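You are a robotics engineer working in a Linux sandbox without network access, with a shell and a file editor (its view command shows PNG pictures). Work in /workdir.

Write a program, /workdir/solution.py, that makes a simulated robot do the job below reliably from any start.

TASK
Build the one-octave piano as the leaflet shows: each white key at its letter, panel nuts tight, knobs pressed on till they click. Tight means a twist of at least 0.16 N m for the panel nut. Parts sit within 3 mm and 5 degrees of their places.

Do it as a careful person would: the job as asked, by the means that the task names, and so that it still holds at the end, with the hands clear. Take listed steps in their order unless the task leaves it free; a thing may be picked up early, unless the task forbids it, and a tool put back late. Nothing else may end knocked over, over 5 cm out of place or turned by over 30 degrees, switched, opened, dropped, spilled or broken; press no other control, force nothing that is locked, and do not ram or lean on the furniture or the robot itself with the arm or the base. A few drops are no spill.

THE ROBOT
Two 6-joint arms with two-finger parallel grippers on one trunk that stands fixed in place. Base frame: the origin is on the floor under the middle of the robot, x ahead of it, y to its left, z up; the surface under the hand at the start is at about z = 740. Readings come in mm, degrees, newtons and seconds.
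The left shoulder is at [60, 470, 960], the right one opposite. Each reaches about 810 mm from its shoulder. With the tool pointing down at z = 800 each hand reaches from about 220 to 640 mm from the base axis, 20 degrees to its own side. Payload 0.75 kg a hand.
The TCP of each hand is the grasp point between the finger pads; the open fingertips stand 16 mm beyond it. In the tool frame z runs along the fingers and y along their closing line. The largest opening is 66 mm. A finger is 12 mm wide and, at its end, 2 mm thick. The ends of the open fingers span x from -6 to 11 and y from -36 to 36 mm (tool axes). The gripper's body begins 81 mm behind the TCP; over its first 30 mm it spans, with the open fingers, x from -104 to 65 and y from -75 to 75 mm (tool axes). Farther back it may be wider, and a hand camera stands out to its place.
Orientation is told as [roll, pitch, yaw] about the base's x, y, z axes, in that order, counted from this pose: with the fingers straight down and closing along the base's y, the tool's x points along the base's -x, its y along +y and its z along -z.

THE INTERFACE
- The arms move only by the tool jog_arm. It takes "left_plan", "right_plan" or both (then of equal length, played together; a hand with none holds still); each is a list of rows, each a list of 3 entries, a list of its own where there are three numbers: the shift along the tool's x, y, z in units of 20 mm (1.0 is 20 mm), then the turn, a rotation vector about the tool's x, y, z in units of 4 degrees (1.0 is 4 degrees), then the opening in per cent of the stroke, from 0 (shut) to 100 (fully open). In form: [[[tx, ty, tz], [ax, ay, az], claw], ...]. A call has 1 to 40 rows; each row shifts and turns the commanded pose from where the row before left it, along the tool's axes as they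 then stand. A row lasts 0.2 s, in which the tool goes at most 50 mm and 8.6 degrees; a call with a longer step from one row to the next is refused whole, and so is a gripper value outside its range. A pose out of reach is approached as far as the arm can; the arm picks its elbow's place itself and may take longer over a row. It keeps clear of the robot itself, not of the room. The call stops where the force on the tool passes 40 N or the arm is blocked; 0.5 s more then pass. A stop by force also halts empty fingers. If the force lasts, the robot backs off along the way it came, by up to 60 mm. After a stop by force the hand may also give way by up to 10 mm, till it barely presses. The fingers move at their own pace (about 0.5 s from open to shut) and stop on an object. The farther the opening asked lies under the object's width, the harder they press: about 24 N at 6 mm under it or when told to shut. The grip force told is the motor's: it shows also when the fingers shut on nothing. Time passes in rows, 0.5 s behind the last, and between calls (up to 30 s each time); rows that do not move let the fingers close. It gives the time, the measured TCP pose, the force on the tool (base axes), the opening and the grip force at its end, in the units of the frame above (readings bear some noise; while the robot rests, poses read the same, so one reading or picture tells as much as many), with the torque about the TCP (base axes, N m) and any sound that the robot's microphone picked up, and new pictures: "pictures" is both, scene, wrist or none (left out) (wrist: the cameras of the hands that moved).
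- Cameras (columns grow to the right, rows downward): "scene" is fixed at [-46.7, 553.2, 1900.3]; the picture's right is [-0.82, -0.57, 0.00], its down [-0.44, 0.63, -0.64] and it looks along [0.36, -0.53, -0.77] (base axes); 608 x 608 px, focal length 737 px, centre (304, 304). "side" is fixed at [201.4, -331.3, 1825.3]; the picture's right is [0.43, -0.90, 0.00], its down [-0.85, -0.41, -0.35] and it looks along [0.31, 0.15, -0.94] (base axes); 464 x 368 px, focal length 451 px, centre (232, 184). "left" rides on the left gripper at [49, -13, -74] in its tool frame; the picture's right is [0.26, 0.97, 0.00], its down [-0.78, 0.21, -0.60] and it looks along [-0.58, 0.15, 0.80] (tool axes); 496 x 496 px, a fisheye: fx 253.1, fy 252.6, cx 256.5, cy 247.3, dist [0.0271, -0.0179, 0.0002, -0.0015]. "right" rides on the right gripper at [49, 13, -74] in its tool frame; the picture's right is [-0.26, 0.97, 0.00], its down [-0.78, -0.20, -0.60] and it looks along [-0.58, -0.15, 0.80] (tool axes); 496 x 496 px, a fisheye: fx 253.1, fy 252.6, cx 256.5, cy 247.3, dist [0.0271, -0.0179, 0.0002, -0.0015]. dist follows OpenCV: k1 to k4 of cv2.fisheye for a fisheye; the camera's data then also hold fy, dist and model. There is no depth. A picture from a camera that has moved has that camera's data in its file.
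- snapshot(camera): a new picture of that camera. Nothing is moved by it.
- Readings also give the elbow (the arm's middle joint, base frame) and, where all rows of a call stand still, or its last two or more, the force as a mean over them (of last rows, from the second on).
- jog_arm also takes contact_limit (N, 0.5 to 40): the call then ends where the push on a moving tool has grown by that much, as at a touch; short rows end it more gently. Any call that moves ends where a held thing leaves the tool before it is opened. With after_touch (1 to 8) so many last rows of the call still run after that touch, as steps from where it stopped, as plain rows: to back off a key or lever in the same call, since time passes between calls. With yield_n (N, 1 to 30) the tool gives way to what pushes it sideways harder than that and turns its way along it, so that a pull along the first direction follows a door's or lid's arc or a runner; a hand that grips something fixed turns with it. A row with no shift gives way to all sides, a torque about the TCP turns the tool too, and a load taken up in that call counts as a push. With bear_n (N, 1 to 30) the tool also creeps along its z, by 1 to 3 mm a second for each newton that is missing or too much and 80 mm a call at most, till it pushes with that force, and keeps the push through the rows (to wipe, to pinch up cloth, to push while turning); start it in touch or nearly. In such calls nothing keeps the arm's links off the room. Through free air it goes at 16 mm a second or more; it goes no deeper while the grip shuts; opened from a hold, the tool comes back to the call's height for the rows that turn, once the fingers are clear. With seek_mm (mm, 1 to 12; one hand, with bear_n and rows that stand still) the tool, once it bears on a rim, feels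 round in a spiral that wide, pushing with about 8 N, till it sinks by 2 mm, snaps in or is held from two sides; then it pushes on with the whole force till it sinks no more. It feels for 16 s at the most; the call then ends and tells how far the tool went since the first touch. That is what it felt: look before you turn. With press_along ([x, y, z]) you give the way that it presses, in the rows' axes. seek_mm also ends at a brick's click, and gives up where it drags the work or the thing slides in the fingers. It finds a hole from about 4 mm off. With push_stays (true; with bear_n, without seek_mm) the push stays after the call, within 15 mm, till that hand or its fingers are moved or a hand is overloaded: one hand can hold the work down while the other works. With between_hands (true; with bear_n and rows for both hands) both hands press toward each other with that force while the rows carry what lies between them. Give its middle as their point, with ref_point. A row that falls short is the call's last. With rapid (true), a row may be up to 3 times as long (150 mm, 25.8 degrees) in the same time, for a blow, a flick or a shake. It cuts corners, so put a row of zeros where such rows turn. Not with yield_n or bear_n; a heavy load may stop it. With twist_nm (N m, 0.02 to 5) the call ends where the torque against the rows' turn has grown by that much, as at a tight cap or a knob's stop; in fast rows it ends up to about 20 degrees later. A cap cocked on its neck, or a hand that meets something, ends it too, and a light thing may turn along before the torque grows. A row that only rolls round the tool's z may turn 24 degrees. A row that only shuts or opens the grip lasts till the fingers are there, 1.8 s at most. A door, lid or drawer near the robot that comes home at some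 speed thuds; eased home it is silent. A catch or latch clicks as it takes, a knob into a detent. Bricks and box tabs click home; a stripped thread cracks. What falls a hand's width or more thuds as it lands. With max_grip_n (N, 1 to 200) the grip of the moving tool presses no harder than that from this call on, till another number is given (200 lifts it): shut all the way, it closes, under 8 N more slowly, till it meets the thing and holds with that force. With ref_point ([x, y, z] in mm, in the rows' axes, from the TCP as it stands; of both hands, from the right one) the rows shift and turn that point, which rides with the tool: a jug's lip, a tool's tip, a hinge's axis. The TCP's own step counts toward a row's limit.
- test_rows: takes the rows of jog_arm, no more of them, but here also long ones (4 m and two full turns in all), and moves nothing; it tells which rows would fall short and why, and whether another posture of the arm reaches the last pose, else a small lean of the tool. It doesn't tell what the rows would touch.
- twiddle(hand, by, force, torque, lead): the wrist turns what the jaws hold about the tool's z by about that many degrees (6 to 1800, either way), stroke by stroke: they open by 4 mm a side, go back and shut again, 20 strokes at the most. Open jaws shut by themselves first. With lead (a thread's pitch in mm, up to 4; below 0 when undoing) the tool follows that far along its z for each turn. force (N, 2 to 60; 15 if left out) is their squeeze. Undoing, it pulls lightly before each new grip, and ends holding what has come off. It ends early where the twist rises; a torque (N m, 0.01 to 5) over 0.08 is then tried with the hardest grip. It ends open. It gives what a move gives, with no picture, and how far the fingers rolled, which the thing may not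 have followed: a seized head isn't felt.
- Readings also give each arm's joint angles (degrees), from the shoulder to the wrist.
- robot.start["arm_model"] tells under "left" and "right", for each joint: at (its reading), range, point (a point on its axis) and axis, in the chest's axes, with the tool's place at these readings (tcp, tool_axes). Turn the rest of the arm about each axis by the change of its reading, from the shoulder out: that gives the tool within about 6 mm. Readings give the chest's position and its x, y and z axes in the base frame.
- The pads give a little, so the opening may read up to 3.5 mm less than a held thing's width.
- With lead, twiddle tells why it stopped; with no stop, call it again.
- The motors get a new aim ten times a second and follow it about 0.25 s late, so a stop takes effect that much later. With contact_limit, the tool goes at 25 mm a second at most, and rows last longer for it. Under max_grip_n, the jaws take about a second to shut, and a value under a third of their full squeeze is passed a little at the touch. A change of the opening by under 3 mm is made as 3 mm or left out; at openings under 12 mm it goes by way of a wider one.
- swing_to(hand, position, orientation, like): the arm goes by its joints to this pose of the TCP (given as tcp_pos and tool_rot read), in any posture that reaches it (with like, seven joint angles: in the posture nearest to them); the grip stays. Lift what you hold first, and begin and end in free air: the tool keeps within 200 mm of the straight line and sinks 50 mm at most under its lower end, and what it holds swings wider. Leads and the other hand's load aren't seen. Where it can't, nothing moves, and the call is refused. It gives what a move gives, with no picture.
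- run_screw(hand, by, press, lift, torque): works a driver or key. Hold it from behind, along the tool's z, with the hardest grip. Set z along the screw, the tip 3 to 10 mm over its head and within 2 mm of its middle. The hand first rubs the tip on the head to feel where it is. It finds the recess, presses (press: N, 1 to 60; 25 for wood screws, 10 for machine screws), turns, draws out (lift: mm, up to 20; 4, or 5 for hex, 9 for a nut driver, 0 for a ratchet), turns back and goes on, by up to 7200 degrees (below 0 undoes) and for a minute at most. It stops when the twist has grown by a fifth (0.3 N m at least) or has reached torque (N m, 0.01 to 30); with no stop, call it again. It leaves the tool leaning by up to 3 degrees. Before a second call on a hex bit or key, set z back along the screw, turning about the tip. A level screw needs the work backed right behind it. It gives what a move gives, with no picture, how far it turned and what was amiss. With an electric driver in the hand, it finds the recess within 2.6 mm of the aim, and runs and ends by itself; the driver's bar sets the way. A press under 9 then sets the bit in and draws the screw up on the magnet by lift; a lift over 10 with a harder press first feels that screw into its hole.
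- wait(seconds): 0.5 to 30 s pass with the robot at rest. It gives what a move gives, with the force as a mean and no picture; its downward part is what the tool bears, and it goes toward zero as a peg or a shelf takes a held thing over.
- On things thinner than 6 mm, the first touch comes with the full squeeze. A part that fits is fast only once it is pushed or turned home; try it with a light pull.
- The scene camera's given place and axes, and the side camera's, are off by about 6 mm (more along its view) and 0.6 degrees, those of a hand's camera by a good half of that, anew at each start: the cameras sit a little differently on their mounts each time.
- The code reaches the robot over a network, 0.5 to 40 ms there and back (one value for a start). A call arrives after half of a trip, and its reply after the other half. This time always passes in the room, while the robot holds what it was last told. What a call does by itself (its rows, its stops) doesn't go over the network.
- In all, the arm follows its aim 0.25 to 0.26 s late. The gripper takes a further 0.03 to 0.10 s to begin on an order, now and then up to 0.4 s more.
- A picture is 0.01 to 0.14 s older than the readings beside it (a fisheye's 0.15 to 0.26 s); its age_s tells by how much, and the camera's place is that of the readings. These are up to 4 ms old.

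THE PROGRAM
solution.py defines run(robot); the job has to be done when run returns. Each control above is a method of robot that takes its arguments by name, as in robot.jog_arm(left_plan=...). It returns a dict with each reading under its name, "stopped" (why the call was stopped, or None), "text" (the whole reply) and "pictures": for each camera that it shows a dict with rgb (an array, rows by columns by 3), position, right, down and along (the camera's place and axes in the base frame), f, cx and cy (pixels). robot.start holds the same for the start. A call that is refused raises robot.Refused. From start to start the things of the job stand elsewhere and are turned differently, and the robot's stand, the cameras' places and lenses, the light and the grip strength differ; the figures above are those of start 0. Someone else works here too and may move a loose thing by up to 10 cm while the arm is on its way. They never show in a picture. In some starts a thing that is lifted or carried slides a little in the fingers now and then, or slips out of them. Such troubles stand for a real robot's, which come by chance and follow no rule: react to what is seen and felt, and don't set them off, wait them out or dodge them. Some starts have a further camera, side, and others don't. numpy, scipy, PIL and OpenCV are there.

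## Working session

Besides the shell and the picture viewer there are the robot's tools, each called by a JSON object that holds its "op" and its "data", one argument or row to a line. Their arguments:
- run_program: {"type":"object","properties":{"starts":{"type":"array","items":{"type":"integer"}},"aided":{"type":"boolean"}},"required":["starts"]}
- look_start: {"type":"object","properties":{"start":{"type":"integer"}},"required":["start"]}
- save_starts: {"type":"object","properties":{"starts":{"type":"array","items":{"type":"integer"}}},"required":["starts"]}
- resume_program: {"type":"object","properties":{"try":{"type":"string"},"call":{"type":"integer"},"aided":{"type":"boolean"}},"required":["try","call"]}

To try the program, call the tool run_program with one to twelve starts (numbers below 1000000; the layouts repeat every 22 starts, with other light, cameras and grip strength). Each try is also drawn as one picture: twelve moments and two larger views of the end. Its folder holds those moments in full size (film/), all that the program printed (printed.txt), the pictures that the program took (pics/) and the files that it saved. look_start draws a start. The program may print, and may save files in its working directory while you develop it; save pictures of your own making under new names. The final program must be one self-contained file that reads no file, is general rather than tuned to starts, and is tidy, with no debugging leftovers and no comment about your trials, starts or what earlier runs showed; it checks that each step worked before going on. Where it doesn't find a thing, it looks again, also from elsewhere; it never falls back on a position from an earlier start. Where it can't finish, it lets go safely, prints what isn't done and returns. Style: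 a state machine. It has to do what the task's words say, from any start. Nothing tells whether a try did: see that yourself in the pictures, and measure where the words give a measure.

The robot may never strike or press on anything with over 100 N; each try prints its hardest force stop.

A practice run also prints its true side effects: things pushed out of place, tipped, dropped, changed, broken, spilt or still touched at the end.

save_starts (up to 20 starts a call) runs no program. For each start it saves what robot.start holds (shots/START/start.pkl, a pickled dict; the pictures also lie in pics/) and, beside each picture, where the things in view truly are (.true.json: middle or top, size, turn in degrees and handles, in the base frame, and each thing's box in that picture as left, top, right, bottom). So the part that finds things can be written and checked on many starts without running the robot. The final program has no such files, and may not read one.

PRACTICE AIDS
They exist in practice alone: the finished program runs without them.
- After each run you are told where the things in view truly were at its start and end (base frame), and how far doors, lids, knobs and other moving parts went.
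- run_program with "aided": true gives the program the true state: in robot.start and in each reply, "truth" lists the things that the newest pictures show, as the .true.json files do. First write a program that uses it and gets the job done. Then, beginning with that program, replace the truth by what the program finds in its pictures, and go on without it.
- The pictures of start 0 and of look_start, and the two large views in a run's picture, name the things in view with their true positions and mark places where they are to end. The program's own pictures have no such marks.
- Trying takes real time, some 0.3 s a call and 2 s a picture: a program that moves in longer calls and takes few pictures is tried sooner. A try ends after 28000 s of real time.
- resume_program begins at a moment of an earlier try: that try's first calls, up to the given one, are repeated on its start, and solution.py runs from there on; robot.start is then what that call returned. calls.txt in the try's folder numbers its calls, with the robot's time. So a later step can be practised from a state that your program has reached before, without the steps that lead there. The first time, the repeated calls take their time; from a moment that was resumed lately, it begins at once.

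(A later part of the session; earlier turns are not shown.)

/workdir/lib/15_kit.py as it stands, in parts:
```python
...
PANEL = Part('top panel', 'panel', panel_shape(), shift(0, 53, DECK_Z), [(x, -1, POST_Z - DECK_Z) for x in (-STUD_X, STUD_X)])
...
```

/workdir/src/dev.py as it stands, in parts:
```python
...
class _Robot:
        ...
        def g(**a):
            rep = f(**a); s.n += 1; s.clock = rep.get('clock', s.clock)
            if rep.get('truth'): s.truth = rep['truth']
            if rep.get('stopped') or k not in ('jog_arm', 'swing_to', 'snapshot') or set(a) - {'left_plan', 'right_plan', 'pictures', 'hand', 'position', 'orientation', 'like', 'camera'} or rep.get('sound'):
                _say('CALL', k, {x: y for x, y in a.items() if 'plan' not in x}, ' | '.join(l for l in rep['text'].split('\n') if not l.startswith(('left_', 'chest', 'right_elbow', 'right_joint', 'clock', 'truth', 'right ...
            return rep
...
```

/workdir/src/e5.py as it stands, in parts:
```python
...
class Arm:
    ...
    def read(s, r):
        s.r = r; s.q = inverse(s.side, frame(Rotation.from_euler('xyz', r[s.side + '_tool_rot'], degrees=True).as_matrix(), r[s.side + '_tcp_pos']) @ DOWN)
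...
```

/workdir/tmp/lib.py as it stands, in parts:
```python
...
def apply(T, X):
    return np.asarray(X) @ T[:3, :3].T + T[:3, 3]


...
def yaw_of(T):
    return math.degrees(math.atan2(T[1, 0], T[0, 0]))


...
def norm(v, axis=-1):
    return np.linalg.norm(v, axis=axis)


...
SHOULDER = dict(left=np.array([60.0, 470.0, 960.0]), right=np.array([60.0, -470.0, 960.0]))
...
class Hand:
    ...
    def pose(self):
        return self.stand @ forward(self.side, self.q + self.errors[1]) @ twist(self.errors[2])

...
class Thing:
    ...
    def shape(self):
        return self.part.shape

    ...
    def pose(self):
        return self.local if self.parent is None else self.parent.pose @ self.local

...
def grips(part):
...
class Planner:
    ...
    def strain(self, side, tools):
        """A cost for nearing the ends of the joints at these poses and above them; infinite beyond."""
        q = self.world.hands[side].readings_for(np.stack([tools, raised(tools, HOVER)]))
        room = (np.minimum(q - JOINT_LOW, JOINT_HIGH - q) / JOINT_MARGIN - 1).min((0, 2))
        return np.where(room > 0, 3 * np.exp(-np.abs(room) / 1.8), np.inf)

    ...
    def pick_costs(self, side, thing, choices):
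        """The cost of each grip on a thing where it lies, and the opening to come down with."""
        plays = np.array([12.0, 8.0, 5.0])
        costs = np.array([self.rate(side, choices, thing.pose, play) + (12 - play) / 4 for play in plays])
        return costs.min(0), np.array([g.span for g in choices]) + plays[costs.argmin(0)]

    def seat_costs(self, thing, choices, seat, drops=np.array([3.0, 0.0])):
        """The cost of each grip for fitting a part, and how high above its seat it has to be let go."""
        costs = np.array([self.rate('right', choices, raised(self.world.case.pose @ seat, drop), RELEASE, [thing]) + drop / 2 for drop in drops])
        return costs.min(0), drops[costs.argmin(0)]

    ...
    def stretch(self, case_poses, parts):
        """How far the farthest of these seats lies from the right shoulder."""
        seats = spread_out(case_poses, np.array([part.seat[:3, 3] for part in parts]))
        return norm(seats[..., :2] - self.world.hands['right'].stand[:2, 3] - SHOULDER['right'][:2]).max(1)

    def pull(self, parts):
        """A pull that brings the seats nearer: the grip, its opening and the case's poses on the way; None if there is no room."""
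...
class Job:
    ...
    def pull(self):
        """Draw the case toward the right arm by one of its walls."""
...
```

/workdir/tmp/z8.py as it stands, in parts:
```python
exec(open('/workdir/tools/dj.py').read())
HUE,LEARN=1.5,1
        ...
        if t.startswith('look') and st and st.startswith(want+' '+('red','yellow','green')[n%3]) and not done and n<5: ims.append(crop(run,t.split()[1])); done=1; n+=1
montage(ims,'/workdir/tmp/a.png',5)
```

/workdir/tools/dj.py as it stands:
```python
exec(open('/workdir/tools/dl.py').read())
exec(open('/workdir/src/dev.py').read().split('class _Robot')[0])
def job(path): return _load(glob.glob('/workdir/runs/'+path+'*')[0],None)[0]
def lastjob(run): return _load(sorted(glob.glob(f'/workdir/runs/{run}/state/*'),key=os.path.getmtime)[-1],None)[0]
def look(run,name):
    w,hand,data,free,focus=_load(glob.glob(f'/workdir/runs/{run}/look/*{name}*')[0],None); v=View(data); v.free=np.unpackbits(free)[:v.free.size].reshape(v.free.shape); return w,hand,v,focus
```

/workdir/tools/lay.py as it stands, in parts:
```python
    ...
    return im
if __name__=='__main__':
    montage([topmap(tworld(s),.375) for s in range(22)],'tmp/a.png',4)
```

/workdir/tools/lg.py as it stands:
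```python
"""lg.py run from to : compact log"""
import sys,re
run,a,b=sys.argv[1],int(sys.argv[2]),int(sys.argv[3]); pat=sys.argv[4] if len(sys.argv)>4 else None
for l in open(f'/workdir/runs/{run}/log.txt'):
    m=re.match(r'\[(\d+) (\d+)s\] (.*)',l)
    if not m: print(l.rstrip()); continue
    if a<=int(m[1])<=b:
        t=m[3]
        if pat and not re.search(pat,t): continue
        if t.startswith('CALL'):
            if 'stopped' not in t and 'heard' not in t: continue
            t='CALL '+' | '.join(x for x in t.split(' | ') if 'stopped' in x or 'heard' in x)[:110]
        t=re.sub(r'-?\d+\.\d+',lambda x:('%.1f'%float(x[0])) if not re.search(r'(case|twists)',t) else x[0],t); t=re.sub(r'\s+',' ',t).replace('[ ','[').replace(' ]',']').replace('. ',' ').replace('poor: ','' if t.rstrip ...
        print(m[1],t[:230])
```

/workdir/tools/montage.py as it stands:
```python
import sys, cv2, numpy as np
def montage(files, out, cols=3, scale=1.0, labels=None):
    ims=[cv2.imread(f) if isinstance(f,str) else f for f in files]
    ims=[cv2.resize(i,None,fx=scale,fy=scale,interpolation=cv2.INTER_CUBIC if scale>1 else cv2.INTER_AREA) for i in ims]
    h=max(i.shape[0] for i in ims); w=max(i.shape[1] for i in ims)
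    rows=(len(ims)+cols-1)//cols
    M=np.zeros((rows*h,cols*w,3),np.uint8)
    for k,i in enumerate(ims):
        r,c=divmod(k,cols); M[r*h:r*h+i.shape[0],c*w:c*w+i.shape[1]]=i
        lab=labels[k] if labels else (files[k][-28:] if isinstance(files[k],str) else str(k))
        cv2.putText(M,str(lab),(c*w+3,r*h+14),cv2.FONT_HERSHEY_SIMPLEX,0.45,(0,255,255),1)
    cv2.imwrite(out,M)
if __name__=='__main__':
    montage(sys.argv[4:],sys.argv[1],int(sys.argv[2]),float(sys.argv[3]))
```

```bash
cd /workdir; python tools/lg.py 026_start12 20 100 '^[A-Z]|look' | cut -c1-190 | tail -22; echo; python tools/lg.py 026_start18 18 100 '^[A-Z]|look'| cut -c1-190; echo;  python tools/lg.py 026_start10 990 1100 '^[A-Z]|look'| cut -c1-190; ls runs/026_start12/state runs/026_start18/state; cat tools/p1.py; cat tools/dl.py; ls tools
```

```text
28 look 0028_011 l 1.9s jump 7.4 case 0.70/507 +key E +black key 3 +black key 4 
29 look 0029_012 l 1.3s jump 0.2 case 0.64/62 +black key 5 +green knob 
30 look 0030_013 l 0.5s jump 0.6 case 0.60/32 
31 look 0031_014 l 0.6s jump 0.4 case 0.52/19 
32 look 0032_015 l 0.6s jump 0.4 case 0.56/210 
33 look 0033_016 l 1.2s jump 0.7 case 0.61/152 +key A 
34 look 0034_017 l 0.1s jump 0.9 case 0.55/24 
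35 look 0035_018 l 0.1s jump 0.7 case 0.00/0 
36 look 0036_019 l 0.1s jump 0.5 case 0.53/89 
36 PULL contact board tip [25 79 38.4] from [611.6 -149.5] 88 to [577.4 -163.7] 93
40 look 0040_020 r 0.2s jump 0.6 case 0.65/673 case 0.65/673 
50 look 0050_021 r 0.6s jump 0.8 case 0.71/652 case 0.71/652 
50 PICK contact board right tip [-45 8.9 4.3] lean 15 head 180 span 12 open 17 
51 look 0051_022 r 0.2s jump 0.3 case 0.48/452 contact board 0.93/210 
61 FIT contact board 
63 look 0063_023 r 0.2s jump 0.2 case 0.59/410 contact board 0.47/131 
65 look 0065_024 r 0.2s jump 0.3 case 0.62/413 contact board 0.46/132 
69 look 0069_025 r 0.2s jump 0.3 case 0.61/429 contact board 0.59/111 
71 look 0071_026 r 0.1s jump 0.1 case 0.58/412 contact board 0.55/110 
73 CHECK contact board 
75 look 0075_027 r 0.2s jump 0.5 case 0.32/791 contact board 0.73/160 poor:case 0.32/791
75 FINISH contact board 

18 look 0018_008 r 1.1s jump 0.4 case 0.00/0 
19 look 0019_009 r 1.3s jump 0.7 case 0.73/61 
20 look 0020_010 r 1.6s jump 0.2 case 0.59/312 
28 look 0028_011 l 2.1s jump 9.5 case 0.70/482 +key E +black key 5 
29 look 0029_012 l 0.9s jump 0.7 case 0.66/144 +green knob 
30 look 0030_013 l 0.8s jump 0.8 case 0.54/79 
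31 look 0031_014 l 0.7s jump 0.4 case 0.45/20 
32 look 0032_015 l 1.0s jump 0.7 case 0.59/255 +key A 
33 look 0033_016 l 1.4s jump 1.4 case 0.68/212 +wide key C 
34 look 0034_017 l 0.1s jump 1.1 case 0.71/50 
35 look 0035_018 l 0.0s jump 1.0 case 0.00/0 
36 look 0036_019 l 0.1s jump 0.4 case 0.59/81 
36 PULL contact board tip [-25 79 38.] from [601.3 -132.9] 82 to [586.1 -154.0] 85
40 look 0040_020 r 0.2s jump 0.5 case 0.67/506 case 0.67/506 
50 look 0050_021 r 0.2s jump 1.3 case 0.70/633 case 0.70/633 
50 PULL contact board tip [25 79 38.4] from [583.5 -146.6] 86 to [576.4 -158.5] 89
51 look 0051_022 r 0.2s jump 0.3 case 0.65/634 case 0.65/634 
61 look 0061_023 r 0.6s jump 0.4 case 0.68/619 case 0.68/619 
61 FINISH contact board 

995 look 0995_234 r 0.5s jump 0.3 case 0.69/1531 case 0.69/1531 
995 PICK top panel right tip [0 0 1.2] lean -0 head 0 span 58 open 70 
996 look 0996_235 r 0.3s jump 0.7 case 0.72/730 top panel 0.68/295 
1006 FIT top panel 
1007 look 1007_236 r 0.3s jump 0.6 case 0.64/538 top panel 0.87/259 poor:black key 4 0.18/69
1009 look 1009_237 r 0.2s jump 0.2 case 0.65/506 top panel 0.88/259 poor:black key 4 0.19/70
1013 look 1013_238 r 0.2s jump 0.2 case 0.62/477 top panel 0.88/257 poor:black key 4 0.22/74
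1022 look 1022_239 r 0.2s jump 0.7 case 0.50/496 top panel 0.83/236 poor:black key 1 0.34/19,black key 4 0.17/84
1024 CHECK top panel 
1026 look 1026_240 r 0.3s jump 0.4 case 0.70/994 top panel 0.82/284 poor:black key 4 0.24/73,black key 2 0.29/16
1026 FINISH left nut 
runs/026_start12/state:
0000_SURVEY.pkl
0036_CHOOSE.pkl
0036_PULL.pkl
0050_CHOOSE.pkl
0050_PICK.pkl
0061_FIT.pkl
0073_CHECK.pkl
0075_CHOOSE.pkl
0075_FINISH.pkl

runs/026_start18/state:
0000_SURVEY.pkl
0036_CHOOSE.pkl
0036_PULL.pkl
0050_CHOOSE.pkl
0050_PULL.pkl
0061_CHOOSE.pkl
0061_FINISH.pkl
exec(open('/workdir/tools/lay.py').read().split("if __name__")[0])
WALLS={1:-686,2:-642,4:-644,7:-696,12:-634,17:-642}
def make(s):
    w=World({sd:inverse(sd,shift(300,SHOULDER[sd][1]*.9,1000)@DOWN) for sd in SHOULDER})
    for part,T in tworld(s): w.put(w.thing(part),T,[.1]*6)
    ymin=min(t.pose[1,3] for t in w.things if t.found)
    w.fixtures[WALL]=on_table(500,WALLS.get(s,min(-620,ymin-65)),0); w.note_fixtures(); return w
def lean(g): return round(math.degrees(math.asin(np.clip(-g.tool[2,0],-1,1))))*-1
def sim(s):
    w=make(s); P=Planner(w); todo=[p for p in LEAFLET]; out=[]; ims=[]; t0=time.process_time(); pulls=0
    while todo:
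        part=todo[0]; t=w.thing(part)
        if not t.found:
            if part.shape.round:
                while P.stretch(w.case.pose[None],[part])[0]>EASY_REACH+12 and (r:=P.pull(todo)): w.case.local=r[2][-1]; out.append('PULL')
                t.local=part.seat; out.append('%.0f/%.1f'%(P.stretch(w.case.pose[None],[part])[0],P.seat_costs(t,[g for g in grips(part) if g.final],part.seat)[0].min()))
            else: out.append(part.name+' absent')
            todo.pop(0); continue
        need=todo if part is PANEL else [part]
        if P.stretch(w.case.pose[None],need)[0]>EASY_REACH+(50 if part is BOARD else 12) and pulls<8:
            r=P.pull(todo)
            if r:
                g,o,poses=r; pulls+=1; w.case.local=poses[-1]; out.append('PULL(%.0f,%.0f|%d mm, yaw %.0f)'%(*apply(g.tool,TIP)[:2],6*len(poses),yaw_of(inv(w.case_at_first)@w.case.pose))); continue
        for n in range(4):
            leg=P.leg(t)
            if leg is None:
                G=grips(part); d=[]
                for sd in SHOULDER:
                    tools=t.pose@np.array([g.tool for g in G]); d.append('%s reach %d rate %d dist %.0f'%(sd[0],np.isfinite(P.strain(sd,tools)).sum(),np.isfinite(P.pick_costs(sd,t,G)[0]).sum(),norm(t.pose[:2,3]-SHOULDER[sd][:2])))
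                out.append('\n   **NO %s (%.0f,%.0f,%.0f) seat %d %s\n'%(part.name,*t.pose[:2,3],yaw_of(t.pose),np.isfinite(P.seat_costs(t,[g for g in G if g.final],part.seat)[0]).sum(),d)); break
            out.append('%s:%s%d%s'%(part.name.split()[-1],leg.side[0],-lean(leg.grip),('s%d'%norm(untwist(inv(leg.grip.held)@leg.grip.tool)[3:]) if leg.grip.span!=leg.grip.width else '')+(''  if leg.spot is None else '>(%.0f,%.0f)'%tuple(leg.spot[:2,3]))))
            if leg.spot is None: break
            t.local=leg.spot
        t.parent,t.local=w.case,part.seat; todo.pop(0)
    print(s,'%.0fs'%(time.process_time()-t0),' '.join(out),'moved %.0f'%norm(w.case.pose[:2,3]-w.case_at_first[:2,3]),flush=True)
for s in map(int,sys.argv[1:]): sim(s)
import glob, pickle, sys, time, json, os
os.environ.setdefault('OPENBLAS_NUM_THREADS','1')
_src=''.join(open(f).read() for f in sorted(glob.glob('/workdir/lib/*.py')))
open('/workdir/tmp/lib.py','w').write(_src)
exec(compile(_src,'/workdir/tmp/lib.py','exec'))
np.set_printoptions(suppress=True,linewidth=220,precision=2)
sys.path.insert(0,'/workdir/tools')
from montage import montage
def truth(start):
    T={}
    for f in sorted(glob.glob(f'/workdir/shots/{start%22}/pics/*.true.json'),key=lambda f:'scene' not in f):
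        for t in json.load(open(f))['things']: T.setdefault((t['name'],tuple(t['centre'])),t)
    return list(T.values())
def draw(view, scene, S=1, box=None, gamma=0.7, mask=True):
    im=(255*(np.clip(view.rgb[:,:,::-1],0,255)/255)**gamma).astype(np.uint8)
    im=cv2.resize(im,None,fx=S,fy=S,interpolation=cv2.INTER_CUBIC)
    if mask:
        m=cv2.resize(view.free,None,fx=S,fy=S,interpolation=cv2.INTER_NEAREST); cs,_=cv2.findContours(m,cv2.RETR_LIST,cv2.CHAIN_APPROX_NONE); cv2.drawContours(im,cs,-1,(255,120,0),1)
    if scene:
      pr=Probes(view,scene,range(len(scene)),1,4)
      if len(pr.uv):
        sh,w=pr.nearest(np.zeros(len(pr.uv)),3.0); q=w/(pr.strength+1e-9)*(1+(sh/1.8)**2)**2
        for uv,s,w,st in zip(pr.uv,sh,q,pr.strength):
            if st<0.05: continue
            c=(0,255,0) if (w>0.3 and abs(s)<0.6) else (0,255,255) if (w>.3 and abs(s)<1.3) else (0,0,255) if w>0.3 else (255,0,255)
            p=((uv+.5)*S-.5)
            cv2.circle(im,(int(round(p[0]*8)),int(round(p[1]*8))),4 if S<2 else 7,c,-1,cv2.LINE_AA,3)
    if box is not None: im=im[int(box[1]*S):int(box[3]*S),int(box[0]*S):int(box[2]*S)]
    return im
a1.py
ag.py
ag2.py
ba.py
ba0.py
ba1.py
ba2.py
bk.py
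build.sh
c1.py
c2.py
c3.py
c4.py
c5.py
chk_fk.py
crop.py
det.py
dj.py
dl.py
dv.py
ed.py
fric.py
ih.py
k1.py
k2.py
k3.py
k4.py
k5.py
k6.py
lay.py
lg.py
m1.py
m2.py
mock.py
models.py
montage.py
mv.py
ortho.py
p1.py
p2.py
plot.py
q1.py
q2.py
q3.py
q4.py
q5.py
s1.py
s2.py
s3.py
s4.py
s5.py
s6.py
sg.py
sg2.py
st.py
t1.py
t2.py
v.py
vv.py
w1.py
```

```bash
cd /workdir; cat > tools/why.py <<'E'
exec(open('/workdir/tools/dj.py').read())
def plan(j,path='/workdir/tmp/a.png',extra=None):
    w=j.world; S=1.5; im=np.full((int(620*S),int(1000*S),3),235,np.uint8)
    def px(X): X=np.atleast_2d(X); return np.c_[(300-X[:,1])*S,(800-X[:,0])*S].astype(int)
    for t in w.things:
        if t.local is None: continue
        col=(0,0,0) if t.found else (0,0,255)
        for p in px(apply(t.pose,t.shape.edges[:,:3])): cv2.circle(im,tuple(p),1,col,-1)
        cv2.putText(im,t.part.name.replace('key ','').replace('black ','b'),tuple(px(t.pose[:3,3])[0]),0,.5,(200,0,0),1,cv2.LINE_AA)
    for sh,T in w.fixtures.items():
        for p in px(apply(T,sh.edges[:,:3])): cv2.circle(im,tuple(p),1,(0,150,0),-1)
    cv2.circle(im,tuple(px(SHOULDER['right'])[0]),int(572*S),(0,128,255),1); cv2.circle(im,tuple(px(SHOULDER['left'])[0]),int(572*S),(255,128,0),1)
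    cv2.imwrite(path,im)
def why(j):
    P,w=j.planner,j.world; t=j.thing; part=t.part
    finals=[g for g in grips(part) if g.final]
    tools=w.case.pose@part.seat@np.array([g.tool for g in finals])
    print(part.name,'pose',t.pose[:3,3],yaw_of(t.pose),'case',w.case.pose[:3,3],yaw_of(w.case.pose),'stretch',P.stretch(w.case.pose[None],[part]),'all',P.stretch(w.case.pose[None],j.todo))
    print(' seat: reach',np.isfinite(P.strain('right',tools)).sum(),'free',np.isfinite(P.seat_costs(t,finals,part.seat)[0]).sum(),'of',len(finals))
    G=grips(part)
    for sd in SHOULDER:
        tools=t.pose@np.array([g.tool for g in G]); print('  %s reach %d rate %d dist %.0f'%(sd,np.isfinite(P.strain(sd,tools)).sum(),np.isfinite(P.pick_costs(sd,t,G)[0]).sum(),norm(t.pose[:2,3]-SHOULDER[sd][:2])))
    r=P.pull(j.todo); print(' pull',None if r is None else (r[2][-1][:2,3],len(r[2])))
    print(' counts',{(k[0].name,k[1]):v for k,v in j.count.items() if k[0] is part}, 'errors',w.hands['right'].errors)
if __name__=='__main__':
    for a in sys.argv[1:]:
        j=lastjob(a) if '/' not in a else job(a); why(j); plan(j,'/workdir/tmp/plan_%s.png'%a.split('/')[0][4:])
E
python tools/why.py 026_start12 026_start18 026_start10
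```

```text
contact board pose [ 608.42 -160.48  750.57] 92.22667147051185 case [ 578.6  -161.57  739.95] 94.1354299111455 stretch [635.22] all [657.6]
 seat: reach 17 free 19 of 154
  left reach 0 rate 0 dist 836
  right reach 67 rate 0 dist 630
 pull (array([ 487.9 , -177.98]), 16)
 counts {('contact board', 'choice'): 3, ('contact board', 'pull'): 2} errors [[-2.04 -1.08 -0.1  -0.45 -0.26  0.  ]
 [ 0.1   0.33 -0.49 -3.09  2.25  1.87]
 [ 0.28 -0.18 -0.02  0.06 -0.13  0.15]]
contact board pose [ 464.87 -154.54  740.01] -91.07973318910251 case [ 575.34 -152.01  739.95] 89.35596846447949 stretch [639.55] all [668.46]
 seat: reach 28 free 28 of 154
  left reach 0 rate 0 dist 744
  right reach 188 rate 0 dist 513
 pull None
 counts {('contact board', 'choice'): 3, ('contact board', 'pull'): 3} errors [[-0.63 -1.81  0.6  -0.09  0.26  0.  ]
 [-0.62 -0.14 -0.53  0.47 -1.26  0.92]
 [-0.05  0.22  0.1   0.01  0.07  0.05]]
left nut pose [ 394.13 -360.63  740.  ] -0.014533462247864351 case [ 499.26 -230.36  739.85] -94.09753157994679 stretch [598.68] all [598.68]
 seat: reach 0 free 0 of 12
  left reach 0 rate 0 dist 895
  right reach 153 rate 111 dist 352
 pull None
 counts {('left nut', 'choice'): 1, ('left nut', 'pull'): 1} errors [[ 0.49 -3.33  1.31  0.04 -0.55  0.  ]
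 [-0.37  0.43 -0.    2.51 -1.72 -0.98]
 [-0.12  0.17 -0.17 -0.17 -0.06 -0.02]]
```

```bash
cd /workdir; python - <<'E'
import cv2,numpy as np
ims=[cv2.imread(f'tmp/plan_start{s}.png')[100:850,200:1500] for s in (12,18,10)]
cv2.imwrite('tmp/a.png',cv2.resize(np.vstack(ims),None,fx=.75,fy=.75,interpolation=cv2.INTER_AREA))
E
python tools/lg.py 026_start12 70 76; python tools/lg.py 026_start10 960 1000 '^[A-Z]'; grep PULL runs/026_start10/log.txt
```

```text
70  h 1.2 [-0.5 0.7 -1 -0.5 0.8 -0.6] [-5.9 -3.2 3.5] 11.9
71  h 0.0 [0.1 -0.7 0.4 0.1 -0.1 0.6] [-10.8 -4.8 2.4] 11.9
71 look 0071_026 r 0.1s jump 0.1 case 0.58/412 contact board 0.55/110 
71  in hand [-0.5 0.0 -0.8 -0.5 0.1 0.] to seat [-0.1 -0.3 0.5 0.2 0.1 0.2]
71  sockets [-0.1 -0.6 0.7 -0.1 -0.1 0.3]
73 CHECK contact board 
75 look 0075_027 r 0.2s jump 0.5 case 0.32/791 contact board 0.73/160 poor:case 0.32/791
75  seated [-1.1 3.1 -0.2 -0.9 -0.5 -1.9] 0.7/160
75 FINISH contact board 
966 FIT black key 5 
982 CHECK black key 5 
984 PULL top panel tip [107.5 33 37.] from [512.4 -193.9] -88 to [505.8 -282.9] -96
995 PICK top panel right tip [0 0 1.2] lean -0 head 0 span 58 open 70 
[36 125s] PULL contact board tip [-25.   -79.9   14.07] from [ 623.45 -120.56] -89 to [ 584.59 -137.92] -83
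[74 198s] PULL key C tip [-25.  -79.9  13.2] from [ 588.98 -138.36] -82 to [ 521.   -152.56] -77
[658 1227s] PULL black key 1 tip [107.5   33.    37.87] from [ 531.14 -159.25] -77 to [ 504.73 -264.67] -95
[984 1792s] PULL top panel tip [107.5  33.   37. ] from [ 512.36 -193.9 ] -88 to [ 505.82 -282.93] -96
```

View /workdir/tmp/a.png

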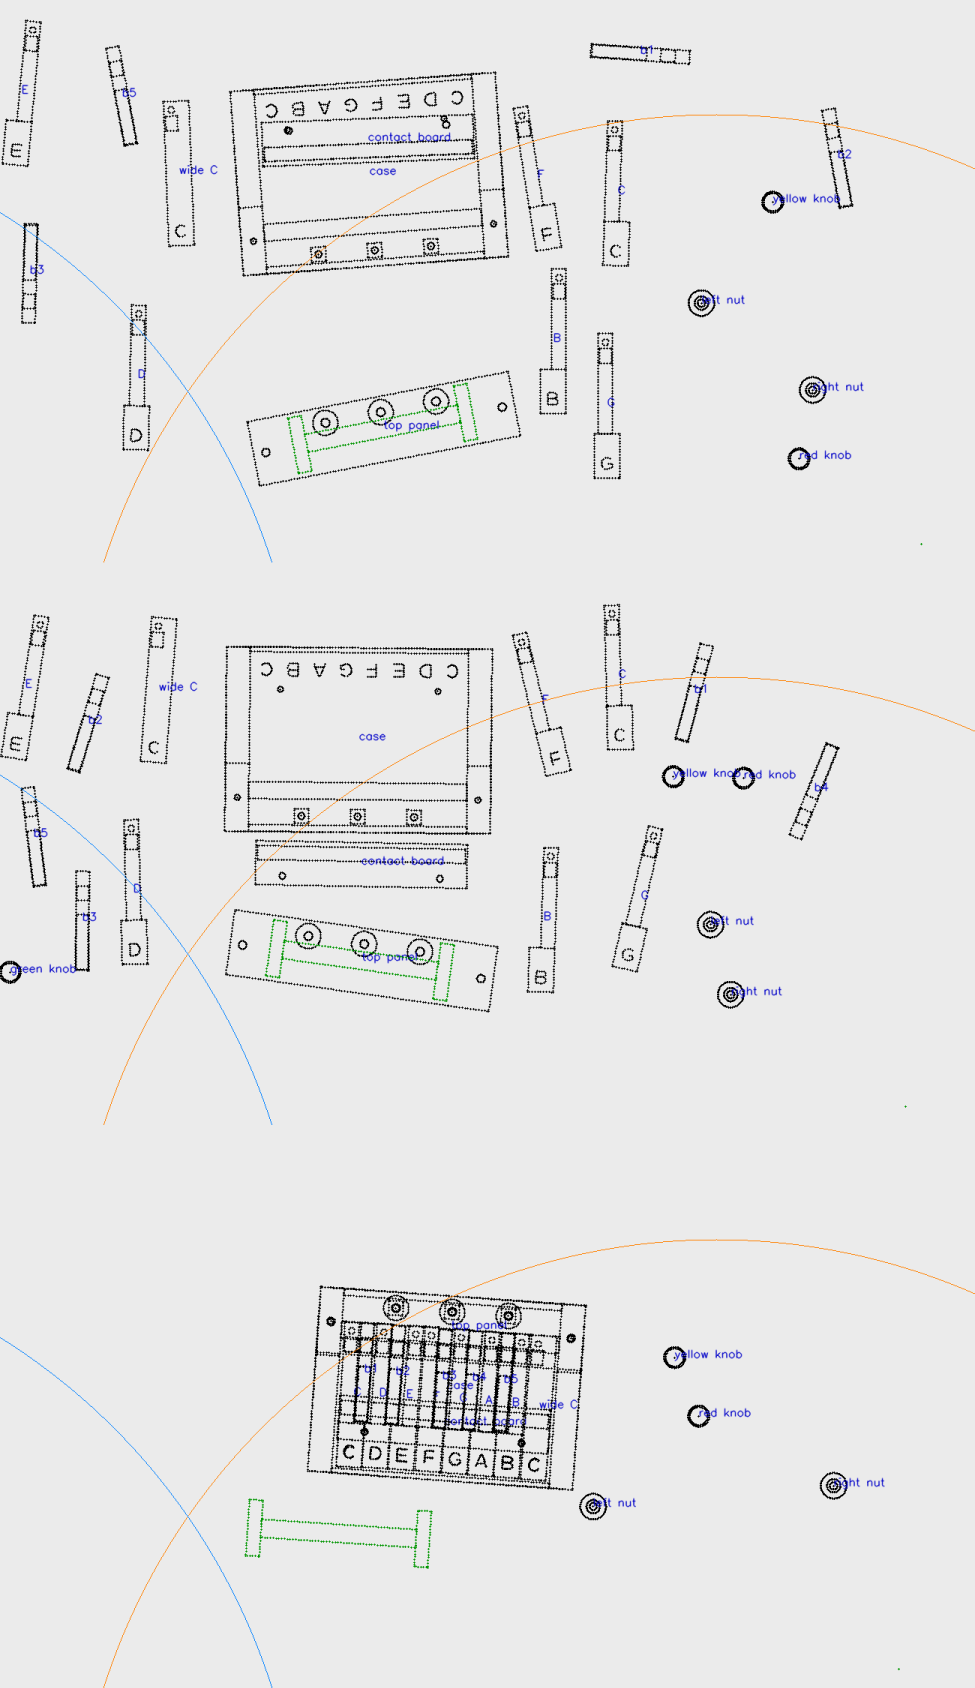

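```bash
cd /workdir; cat > tmp/x.py <<'E'
exec(open('/workdir/tools/why.py').read().split("if __name__")[0])
j=job('026_start10/state/0995_CHOOSE'); P,w=j.planner,j.world
print(w.case.pose[:2,3],yaw_of(w.case.pose),yaw_of(w.case_at_first),P.stretch(w.case.pose[None],j.todo),[P.stretch(w.case.pose[None],[p]) for p in j.todo])
r=P.pull(j.todo); print(r and (r[2][-1][:2,3],len(r[2])))
print({(k[0].name,k[1]):v for k,v in j.count.items() if k[0] is PANEL})
plan(j)
E
python tmp/x.py; python tools/lg.py 026_start10 984 996;  cat tools/v.py | head -30
```

```text
[ 499.12 -230.36] -94.20944964207422 -89.05334961455621 [598.73] [array([538.06]), array([598.73]), array([491.51]), array([577.43]), array([550.95]), array([527.91])]
None
{('top panel', 'choice'): 1, ('top panel', 'pull'): 1}
984 look 0984_232 r 0.4s jump 0.4 case 0.67/1599 black key 5 0.54/102 poor:black key 4 0.33/100
984  seated [-0.1 0.1 0.3 -0.7 2.0 -0.9] 0.5/102
984 PULL top panel tip [107.5 33 37.] from [512.4 -193.9] -88 to [505.8 -282.9] -96
985 look 0985_233 r 0.3s jump 0.3 case 0.59/991 case 0.59/991 poor:black key 4 0.21/115
989  down [-0.1 0.6 0.6]
995 look 0995_234 r 0.5s jump 0.3 case 0.69/1531 case 0.69/1531 
995 PICK top panel right tip [0 0 1.2] lean -0 head 0 span 58 open 70 
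996 look 0996_235 r 0.3s jump 0.7 case 0.72/730 top panel 0.68/295 
exec(open('/workdir/tools/dj.py').read())
# v.py run name[:x0,y0,x1,y1] ...   (plain and overlay)
run=sys.argv[1]; ims=[]; mode=os.environ.get('M','po'); S=float(os.environ.get('S',1))
for a in sys.argv[2:]:
    n,_,b=a.partition(':'); w,hand,v,f=look(run,n); box=eval(b) if b else None
    if 'o' in mode: w.look(hand,v,f)
    if 'p' in mode: ims.append(draw(v,[],S,box,mask=False))
    if 'o' in mode: ims.append(draw(v,w.others(hand),S,box))
montage(ims,'/workdir/tmp/a.png',max(1,int(1500//ims[0].shape[1])))
```

```bash
cd /workdir; cat lib/20_vision.py
```

```text
# ---------------------------------------------------------------- pictures

LENS_RADIUS, HUE = 282, 1.7
FINGER_WIRE = np.array([(17.9, 20.1, -28.6), (8.67, 1.75, 16), (8.67, 0, 16), (-1.26, 0, 16), (-17.8, 4.5, -30.6)])
FINGER_HULLS = [[(8.7, 0, 16), (8.7, 1.8, 16), (-1.3, 0, 16), (-1.3, 1.8, 16),
                 (20.5, 25.6, -41), (20.5, 4, -41), (-26, 5, -54), (-26, 25, -54)],
                [(x, y, z) for x, z in arc(16.5, -48, 11, 11, 0, 360, 12) for y in (5.5, 27)],
                list(itertools.product((-24, 20.5), (5.5, 25.6), (-54, -74)))]


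class View:
    """One picture of a hand camera, with its fisheye lens and a mask of the pixels that show the room."""

    def __init__(self, data):
        self.rgb = np.asarray(data['rgb'], np.float32)
        self.focal, self.centre = np.array([data['f'], data['fy']]), np.array([data['cx'], data['cy']])
        self.dist, self.size = data['dist'], np.array(self.rgb.shape[1::-1])
        u, _, vt = np.linalg.svd(np.array([data['right'], data['down'], data['along']]).T)
        self.told = frame(u @ vt, data['position'])
        self.angles = np.linspace(0, 1.5, 600)
        self.free = np.zeros(self.rgb.shape[:2], np.uint8)
        cv2.circle(self.free, tuple(int(c) for c in self.centre), LENS_RADIUS, 1, -1)
        self.free[:2] = self.free[-2:] = self.free[:, :2] = self.free[:, -2:] = 0
        self.blurred = {0: self.rgb}

    def bend(self, t):
        k, s = self.dist, t * t
        return t * (1 + s * (k[0] + s * (k[1] + s * (k[2] + s * k[3]))))

    def project(self, X):
        r = np.hypot(X[..., :1], X[..., 1:2]) + 1e-9
        return X[..., :2] * (self.bend(np.minimum(np.arctan2(r, X[..., 2:]), 1.5)) / r) * self.focal + self.centre

    def rays(self, uv):
        m = (uv - self.centre) / self.focal
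        r = np.hypot(m[..., :1], m[..., 1:]) + 1e-9
        t = np.interp(r, self.bend(self.angles), self.angles)
        return np.concatenate([m / r * np.sin(t), np.cos(t)], -1)

    def sees(self, uv):
        x, y = (np.clip(uv[..., i] + 0.5, 0, self.size[i] - 1).astype(int) for i in (0, 1))
        return self.free[y, x] > 0

    def colours(self, uv, blur=0):
        if blur not in self.blurred:
            self.blurred[blur] = cv2.GaussianBlur(self.rgb, (0, 0), blur)
        return cv2.remap(self.blurred[blur], uv.astype(np.float32), None, cv2.INTER_CUBIC, borderMode=cv2.BORDER_REPLICATE)

    def hide_hand(self, mount, gap):
        rows, columns = np.indices(self.size[::-1] // 4) * 4 + 1.5
        body = self.rays(np.dstack([columns, rows])) @ mount[2, :3] < 0.17
        mask = cv2.resize(body.astype(np.uint8), tuple(self.size), interpolation=cv2.INTER_NEAREST)
        for hull in FINGER_HULLS:
            P, u = np.array(hull) + (0, gap / 2, 0), np.linspace(0, 0.5, 4)[:, None, None, None]
            P = (P * u + P[:, None] * (1 - u)).reshape(-1, 3)
            for side in (-1, 1):
                uv = self.project(apply(inv(mount), P * (1, side, 1)))
                cv2.fillConvexPoly(mask, cv2.convexHull(np.round(uv).astype(np.int32)), 1)
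        self.free[cv2.dilate(mask, np.ones((7, 7), np.uint8)) > 0] = 0


def calibrate_mount(views, told, gap):
    """The camera's true pose on the tool, from the outline of the open fingers."""
    points, ahead, sides = [], [], []
    for side in (-1, 1):
        wire = (FINGER_WIRE + (0, gap / 2, 0)) * (1, side, 1)
        for a, u in ((0, np.linspace(0.06, 0.94, 14)), (2, np.linspace(0.15, 0.85, 5)), (3, np.linspace(0.06, 0.94, 14))):
            points += [wire[a] + k * (wire[a + 1] - wire[a]) for k in u]
            ahead += [wire[a] + (k + 0.01) * (wire[a + 1] - wire[a]) for k in u]
            sides += [[side]] * len(u)

    def image(v, P=np.array(points)):
        return views[0].project(apply(inv(told @ twist(v)), P))

    def brightness(uv, blur):
        return np.mean([view.colours(uv, blur).mean(2) for view in views], 0)

    along = image(np.zeros(6), np.array(ahead)) - image(np.zeros(6))
    normal = along[:, ::-1] * (-1, 1) * sides / norm(along)[:, None]
    guesses = [np.array([x, y, z, 0, 0, 0]) for x in range(-12, 13) for y in range(-12, 13) for z in (-5, 0, 5)]
    uv = np.array([image(v) for v in guesses])
    step = np.sqrt(np.abs(brightness(uv + 3 * normal, 1.5)) + 1) - np.sqrt(np.abs(brightness(uv - 3 * normal, 1.5)) + 1)
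    v = guesses[np.clip(step, -1, 2.5).sum(1).argmax()]
    for reach in (8, 5, 3, 2):
        offsets, uv = np.arange(-reach, reach + 0.1, 0.25), image(v)
        slope = 4 * np.gradient(brightness(uv[:, None] + offsets[:, None] * normal[:, None], 0.7), axis=1)
        best = offsets[slope.argmax(1)]
        weight, edge = np.clip(slope.max(1) / 8, 0, 1) * (np.abs(best) < reach - 0.2), uv + best[:, None] * normal
        v = least_squares(lambda v: np.r_[((image(v) - edge) * normal).sum(1) * weight / 0.3, v / (6, 6, 7, 0.5, 0.5, 0.5)],
                          v, loss='soft_l1', x_scale='jac').x
    return told @ twist(v)


def render(scene, rays):
    """Cast rays (camera axes) into a list of (shape, pose in the camera); give distance, thing and face."""
    far, thing, face = np.full(len(rays), np.inf), np.full(len(rays), -1), np.zeros(len(rays), int)
    for i, (shape, T) in enumerate(scene):
        middle = apply(T, shape.middle)
        room = middle @ middle - shape.radius ** 2
        k = np.flatnonzero(rays @ middle > (math.sqrt(room) if room > 0 else -np.inf))
        if len(k):
            t, f = shape.cast(inv(T)[:3, 3], rays[k] @ T[:3, :3])
            nearer = t < far[k]
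            k = k[nearer]
            far[k], thing[k], face[k] = t[nearer], i, f[nearer]
    return far, thing, face


def palette(scene):
    """Expected colour of every face of the scene (the table's comes first) and each thing's first row."""
    parts = [np.array([PAINT['table']], float)] + [shape.colours(inv(T)[:3, 3]) for shape, T in scene]
    return np.vstack(parts), np.r_[np.cumsum([len(p) for p in parts])[:-1], 0]


class Probes:
    """Short lines across the edges that a scene should show, each matched along itself with the picture."""
    HALF = 8

    def __init__(self, view, scene, which, scale, reach, learn=()):
        self.place(view, scene, which, scale)
        wide = int(round(2 * reach / scale))
        self.shifts = np.arange(-wide, wide + 1) * scale / 2
        self.score, self.strength = np.zeros((len(self.uv), len(self.shifts))), np.zeros(len(self.uv))
        if len(self.uv):
            self.match(view, scene, scale, wide, learn)

    def place(self, view, scene, which, scale):
        """Choose the edge points that are in sight, and find how their pictures move with their things."""
        rows = []
        for i in which:
            shape, T = scene[i]
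            P, tangent, trust = shape.outline(inv(T)[:3, 3])
            X = apply(T, P)
            uv = view.project(X)
            along = view.project(X + 0.1 * tangent @ T[:3, :3].T) - uv
            length = norm(along)
            k = np.flatnonzero(view.sees(uv) & (X[:, 2] > 5) & (length > 0.03 * view.focal[0] / norm(X)))
            normal = along[k, ::-1] * (-1, 1) / length[k, None]
            heading = np.arctan2(normal[:, 1], normal[:, 0]) % np.pi // (np.pi / 4)
            slope = 10 * ((view.project(X[k, None] + 0.1 * T[:3, :3].T) - uv[k, None]) * normal[:, None]).sum(2)
            rows.append(np.c_[uv[k], normal, norm(X[k]), np.full(len(k), i), heading, trust[k],
                              slope, np.radians(np.cross(P[k], slope))])
        A = np.vstack(rows)
        sides = A[:, None, :2] + np.array([[-0.3], [0.3]]) * A[:, None, 2:4]
        far, thing, _ = (v.reshape(-1, 2) for v in render(scene, view.rays(sides).reshape(-1, 3)))
        A = A[(np.abs(far.min(1) - A[:, 4]) < 0.6 + 0.012 * A[:, 4]) & (thing == A[:, 5:6]).any(1)]
        cell = np.c_[A[:, :2] // max(4, 2 * scale), A[:, 5:7]] @ (1e6, 1e3, 10, 1)
        A = A[np.unique(cell, return_index=True)[1]]
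        A = A[view.sees(A[:, None, :2] + scale * np.array([[-3], [0], [3]]) * A[:, None, 2:4]).all(1)]
        self.uv, self.normal, self.thing, self.trust, self.slope = A[:, :2], A[:, 2:4], A[:, 5].astype(int), A[:, 7], A[:, 8:]

    def match(self, view, scene, scale, wide, learn):
        """Correlate the expected colour steps with the picture at every shift; the things to learn take their colours from it."""
        half, n = self.HALF, len(self.uv)
        line = self.uv[:, None] + (np.arange(-half - wide, half + wide)[:, None] + 0.5) * scale / 2 * self.normal[:, None]
        _, thing, face = render(scene, view.rays(line[:, wide:-wide]).reshape(-1, 3))
        colours, first = palette(scene)
        ids = (first[thing] + face).reshape(n, -1)
        aside = self.normal[:, None, ::-1] * (-1, 1) * scale
        seen = sum(view.colours(line + k * aside, 0 if scale <= 1 else 0.6 * scale) for k in (-1, 0, 1)) / 3
        if len(learn):
            here, pure = seen[:, wide:-wide], np.zeros(ids.shape, bool)
            pure[:, 3:-3] = (ids[:, 3:-3] == ids[:, :-6]) & (ids[:, 3:-3] == ids[:, 6:])
            pure &= np.isin(thing, [-1, *learn]).reshape(n, -1)
            total = np.stack([np.bincount(ids[pure], here[pure][:, c], len(colours)) for c in range(3)], 1)
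            colours = total + 4 * colours * here.mean((0, 1)) / colours[ids].mean((0, 1))
            colours /= np.bincount(ids[pure], minlength=len(colours))[:, None] + 4
        colours, seen = (HUE * c - (HUE - 1) * c.mean(-1, keepdims=True) for c in (colours, seen))
        model = gaussian_filter1d(colours[ids], 1.7, axis=1, mode='nearest')
        window = np.exp(-0.5 * (np.arange(1 - half, half) / 3.6) ** 2)
        expected = np.diff(model, axis=1) / (model.mean((1, 2)) + 8)[:, None, None]
        level = uniform_filter1d(seen.mean(2), 2 * half, axis=1)[:, half:half + 2 * wide + 1] + 8
        slopes = np.diff(gaussian_filter1d(seen, 0.8, axis=1), axis=1)
        power = (expected ** 2).sum(2) @ window
        match = np.einsum('nsck,nkc->ns', sliding_window_view(slopes, len(window), axis=1), expected * window[:, None]) / level
        found = sliding_window_view((slopes ** 2).sum(2), len(window), axis=1) @ window / level ** 2
        self.score = 1.12 * match / np.sqrt((power[:, None] + 1e-3) * (found + 0.25 * power[:, None] + 1e-3))
        self.score *= view.sees(line[:, half:half + 2 * wide + 1])
        self.strength = self.trust * power / (power + 0.012)

    def nearest(self, at, spread):
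        """The best match of each probe near the given shifts: its shift and its weight."""
        n, s = np.arange(len(at)), self.score
        peak = np.zeros(s.shape, bool)
        peak[:, 1:-1] = (s[:, 1:-1] >= s[:, :-2]) & (s[:, 1:-1] > s[:, 2:])
        quality = np.clip((s - 0.35) / 0.45, 0, 1.2) * peak
        k = np.clip((quality * np.exp(-0.5 * ((self.shifts - at[:, None]) / spread) ** 2)).argmax(1), 1, len(self.shifts) - 2)
        a, b, c = s[n, k - 1], s[n, k], s[n, k + 1]
        found = self.shifts[k] + np.clip(0.5 * (c - a) / np.maximum(2 * b - a - c, 1e-6), -0.5, 0.5) * (self.shifts[1] - self.shifts[0])
        return found, np.minimum(quality[n, k], 1) * self.strength / (1 + ((found - at) / (0.6 * spread)) ** 2) ** 2

    def agreement(self, at, i):
        """Which share of a thing's edges the picture bears out at these shifts, along and across it, and how many there are."""
        mine = self.thing == i
        good, strength, slope = self.nearest(at, 3.0)[1][mine], self.strength[mine], self.slope[mine, :2] ** 2
        share, facing = good.sum() / (strength.sum() + 1), slope / (slope.sum(1, keepdims=True) + 1e-9)
        return min(share, 1.6 * ((good @ facing + 3 * share) / (strength @ facing + 3)).min()), strength.sum()

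    def best_of(self, twists, count):
        """The twists of a single thing that bring its edges onto the best matches."""
        k = np.round((twists @ self.slope.T - self.shifts[0]) / (self.shifts[1] - self.shifts[0])).astype(int)
        gain = np.pad(np.clip(self.score, 0, 1) ** 2 * self.strength[:, None], ((0, 0), (1, 1)))
        return twists[np.argsort(-gain[np.arange(len(gain)), np.clip(k + 1, 0, gain.shape[1] - 1)].sum(1))[:count]]


STAGES = ((4, 24), (2, 10), (1, 4.5))


def spreads(scale, reach):
    return np.geomspace(0.7 * reach, 0.9 * scale, 5)


def fit(view, shape, T, sigma, others=(), about=np.eye(4)):
    """Fit one shape from the pose T in the camera, known to sigma in some frame of it; give pose, agreement and edge count."""
    freedom, start, scatter = adjoint(about) * sigma, T, True
    stiffness = np.linalg.inv(freedom @ freedom.T)
    doubt = 2 * (max(sigma[:3]) + math.radians(max(sigma[3:])) * shape.radius) * view.focal[0] / norm(T[:3, 3])
    for (scale, reach), finer in zip(STAGES + STAGES[-1:], (14, 5, 0, 0)):
        if doubt < finer:
            continue
        probes = Probes(view, [(shape, T), *others], [0], scale, reach)
        J, v, prior = probes.slope, np.zeros(6), untwist(inv(start) @ T)
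        if len(J) < 4:
            return T, 0.0, 0.0
        if scatter:
            v, scatter = probes.best_of(np.random.default_rng(0).normal(size=(3000, 6)) @ freedom.T, 1)[0], False
            reach = 3 * scale
        for spread in spreads(scale, reach):
            found, w = probes.nearest(J @ v, spread)
            weighted = J.T * w / scale ** 2
            v = np.linalg.solve(weighted @ J + stiffness, weighted @ found - stiffness @ prior)
        T = T @ twist(v)
    return (T, *probes.agreement(J @ v, 0))


def tone_of(rgb):
    """Colours on a scale where shadows count little and hue much."""
    level = np.log(np.maximum(rgb, 0) + 12)
    return 2.2 * level - 1.6 * level.mean(-1, keepdims=True)


def likeness(view, shape, T, box, others=()):
    """How well the colours inside a box (x0, x1, y0, y1, z) of a shape correlate with the picture."""
    X = np.stack(np.broadcast_arrays(np.linspace(box[0], box[1], 36), np.linspace(box[2], box[3], 36)[:, None], box[4]), -1)
    X, scene = apply(T, X), [(shape, T), *others]
    uv = view.project(X)
    _, thing, face = render(scene, (X / norm(X)[..., None]).reshape(-1, 3))
    colours, first = palette(scene)
    pixel = np.maximum(norm(uv[18, 1] - uv[18, 0]), 0.1), np.maximum(norm(uv[1, 18] - uv[0, 18]), 0.1)
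    model = cv2.GaussianBlur(colours[first[thing] + face].reshape(36, 36, 3), (0, 0), 0.9 / pixel[0], sigmaY=0.9 / pixel[1])
    ok = view.sees(uv)
    if ok.mean() < 0.7:
        return 0.0
    a, b = (c[ok] - c[ok].mean(0) for c in (tone_of(model), tone_of(view.colours(uv, 0.6))))
    return (a * b).sum() / math.sqrt((a * a).sum() * (b * b).sum() + 1e-6)


class TopView:
    """A picture laid flat on the table, as colour contrast, with the known things wiped out."""
    PITCH, RANGE = 2.0, 280.0

    def __init__(self, view, camera, scene, height):
        self.origin = np.r_[camera[:2, 3] + 90 * camera[:2, 2], TABLE_Z + height]
        ticks = np.arange(-self.RANGE, self.RANGE + 1, self.PITCH)
        W = np.stack(np.broadcast_arrays(ticks, ticks[:, None], 0), -1) + self.origin
        X = apply(inv(camera), W)
        uv, distance = view.project(X), norm(X)
        taken = render(scene, (X / distance[..., None]).reshape(-1, 3))[1].reshape(distance.shape) >= 0
        clear = view.sees(uv) & (camera[2, 3] - self.origin[2] > 0.5 * distance)
        self.clear = clear & (cv2.dilate(taken.astype(np.uint8), np.ones((3, 3), np.uint8)) == 0)
        tone = tone_of(view.colours(uv, 0.6))
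        weight = self.clear[..., None].astype(np.float32)
        tone = (tone - np.median(tone[self.clear], 0) if self.clear.any() else tone) * weight
        around = cv2.blur(tone, (21, 21)) / (cv2.blur(weight, (21, 21))[..., None] + 0.05)
        self.image = (tone + (1 - weight) * around).astype(np.float32)

    def template(self, shape):
        x, y = (np.arange(-n, n + 1) * self.PITCH for n in np.round((shape.hi[:2] + 7) / self.PITCH))
        X = np.stack(np.broadcast_arrays(x, y[:, None], -2000.0), -1).reshape(-1, 3)
        far, face = shape.cast(np.array([0, 0, 2000.0]), X / norm(X)[:, None])
        colours = np.where(np.isfinite(far)[:, None], shape.faces[face], PAINT['table']).reshape(len(y), len(x), 3)
        tone = cv2.GaussianBlur(tone_of(colours), (0, 0), 0.8)
        return (tone - tone.mean((0, 1))).astype(np.float32)

    def candidates(self, shape, count, least=0.4):
        """The places (x, y, yaw) that look most like the shape from above."""
        template, n = self.template(shape), len(self.image)
        size, power = template.shape[1::-1], float((template ** 2).sum())
        best, best_yaw = np.zeros((n, n), np.float32), np.zeros((n, n))
        for yaw in [0] if shape.round else range(0, 180, 10):
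            M = cv2.getRotationMatrix2D(((n - 1) / 2, (n - 1) / 2), yaw, 1)
            image = cv2.warpAffine(self.image, M, (n, n))
            energy = cv2.transform(cv2.blur(image ** 2, size) - cv2.blur(image, size) ** 2, np.ones((1, 3))) * size[0] * size[1]
            for half, pattern in ((0, template), (180, template[::-1, ::-1].copy())):
                match = np.zeros((n, n), np.float32)
                match[size[1] // 2:-(size[1] // 2), size[0] // 2:-(size[0] // 2)] = cv2.matchTemplate(image, pattern, cv2.TM_CCORR)
                score = cv2.warpAffine(match / np.sqrt(power * (np.maximum(energy, 0) + 0.2 * power)), M, (n, n), flags=cv2.WARP_INVERSE_MAP)
                best_yaw[score > best] = yaw + half
                best = np.maximum(best, score)
        best *= cv2.dilate(self.clear.astype(np.uint8), np.ones((9, 9), np.uint8))
        places = []
        while len(places) < count and best.max() > least:
            row, column = np.unravel_index(best.argmax(), best.shape)
            places.append((*(self.origin[:2] + np.array([column, row]) * self.PITCH - self.RANGE), best_yaw[row, column]))
            box = cv2.boxPoints(((float(column), float(row)), size, best_yaw[row, column]))
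            cv2.fillConvexPoly(best, np.round(box).astype(np.int32), 0)
        return places
```

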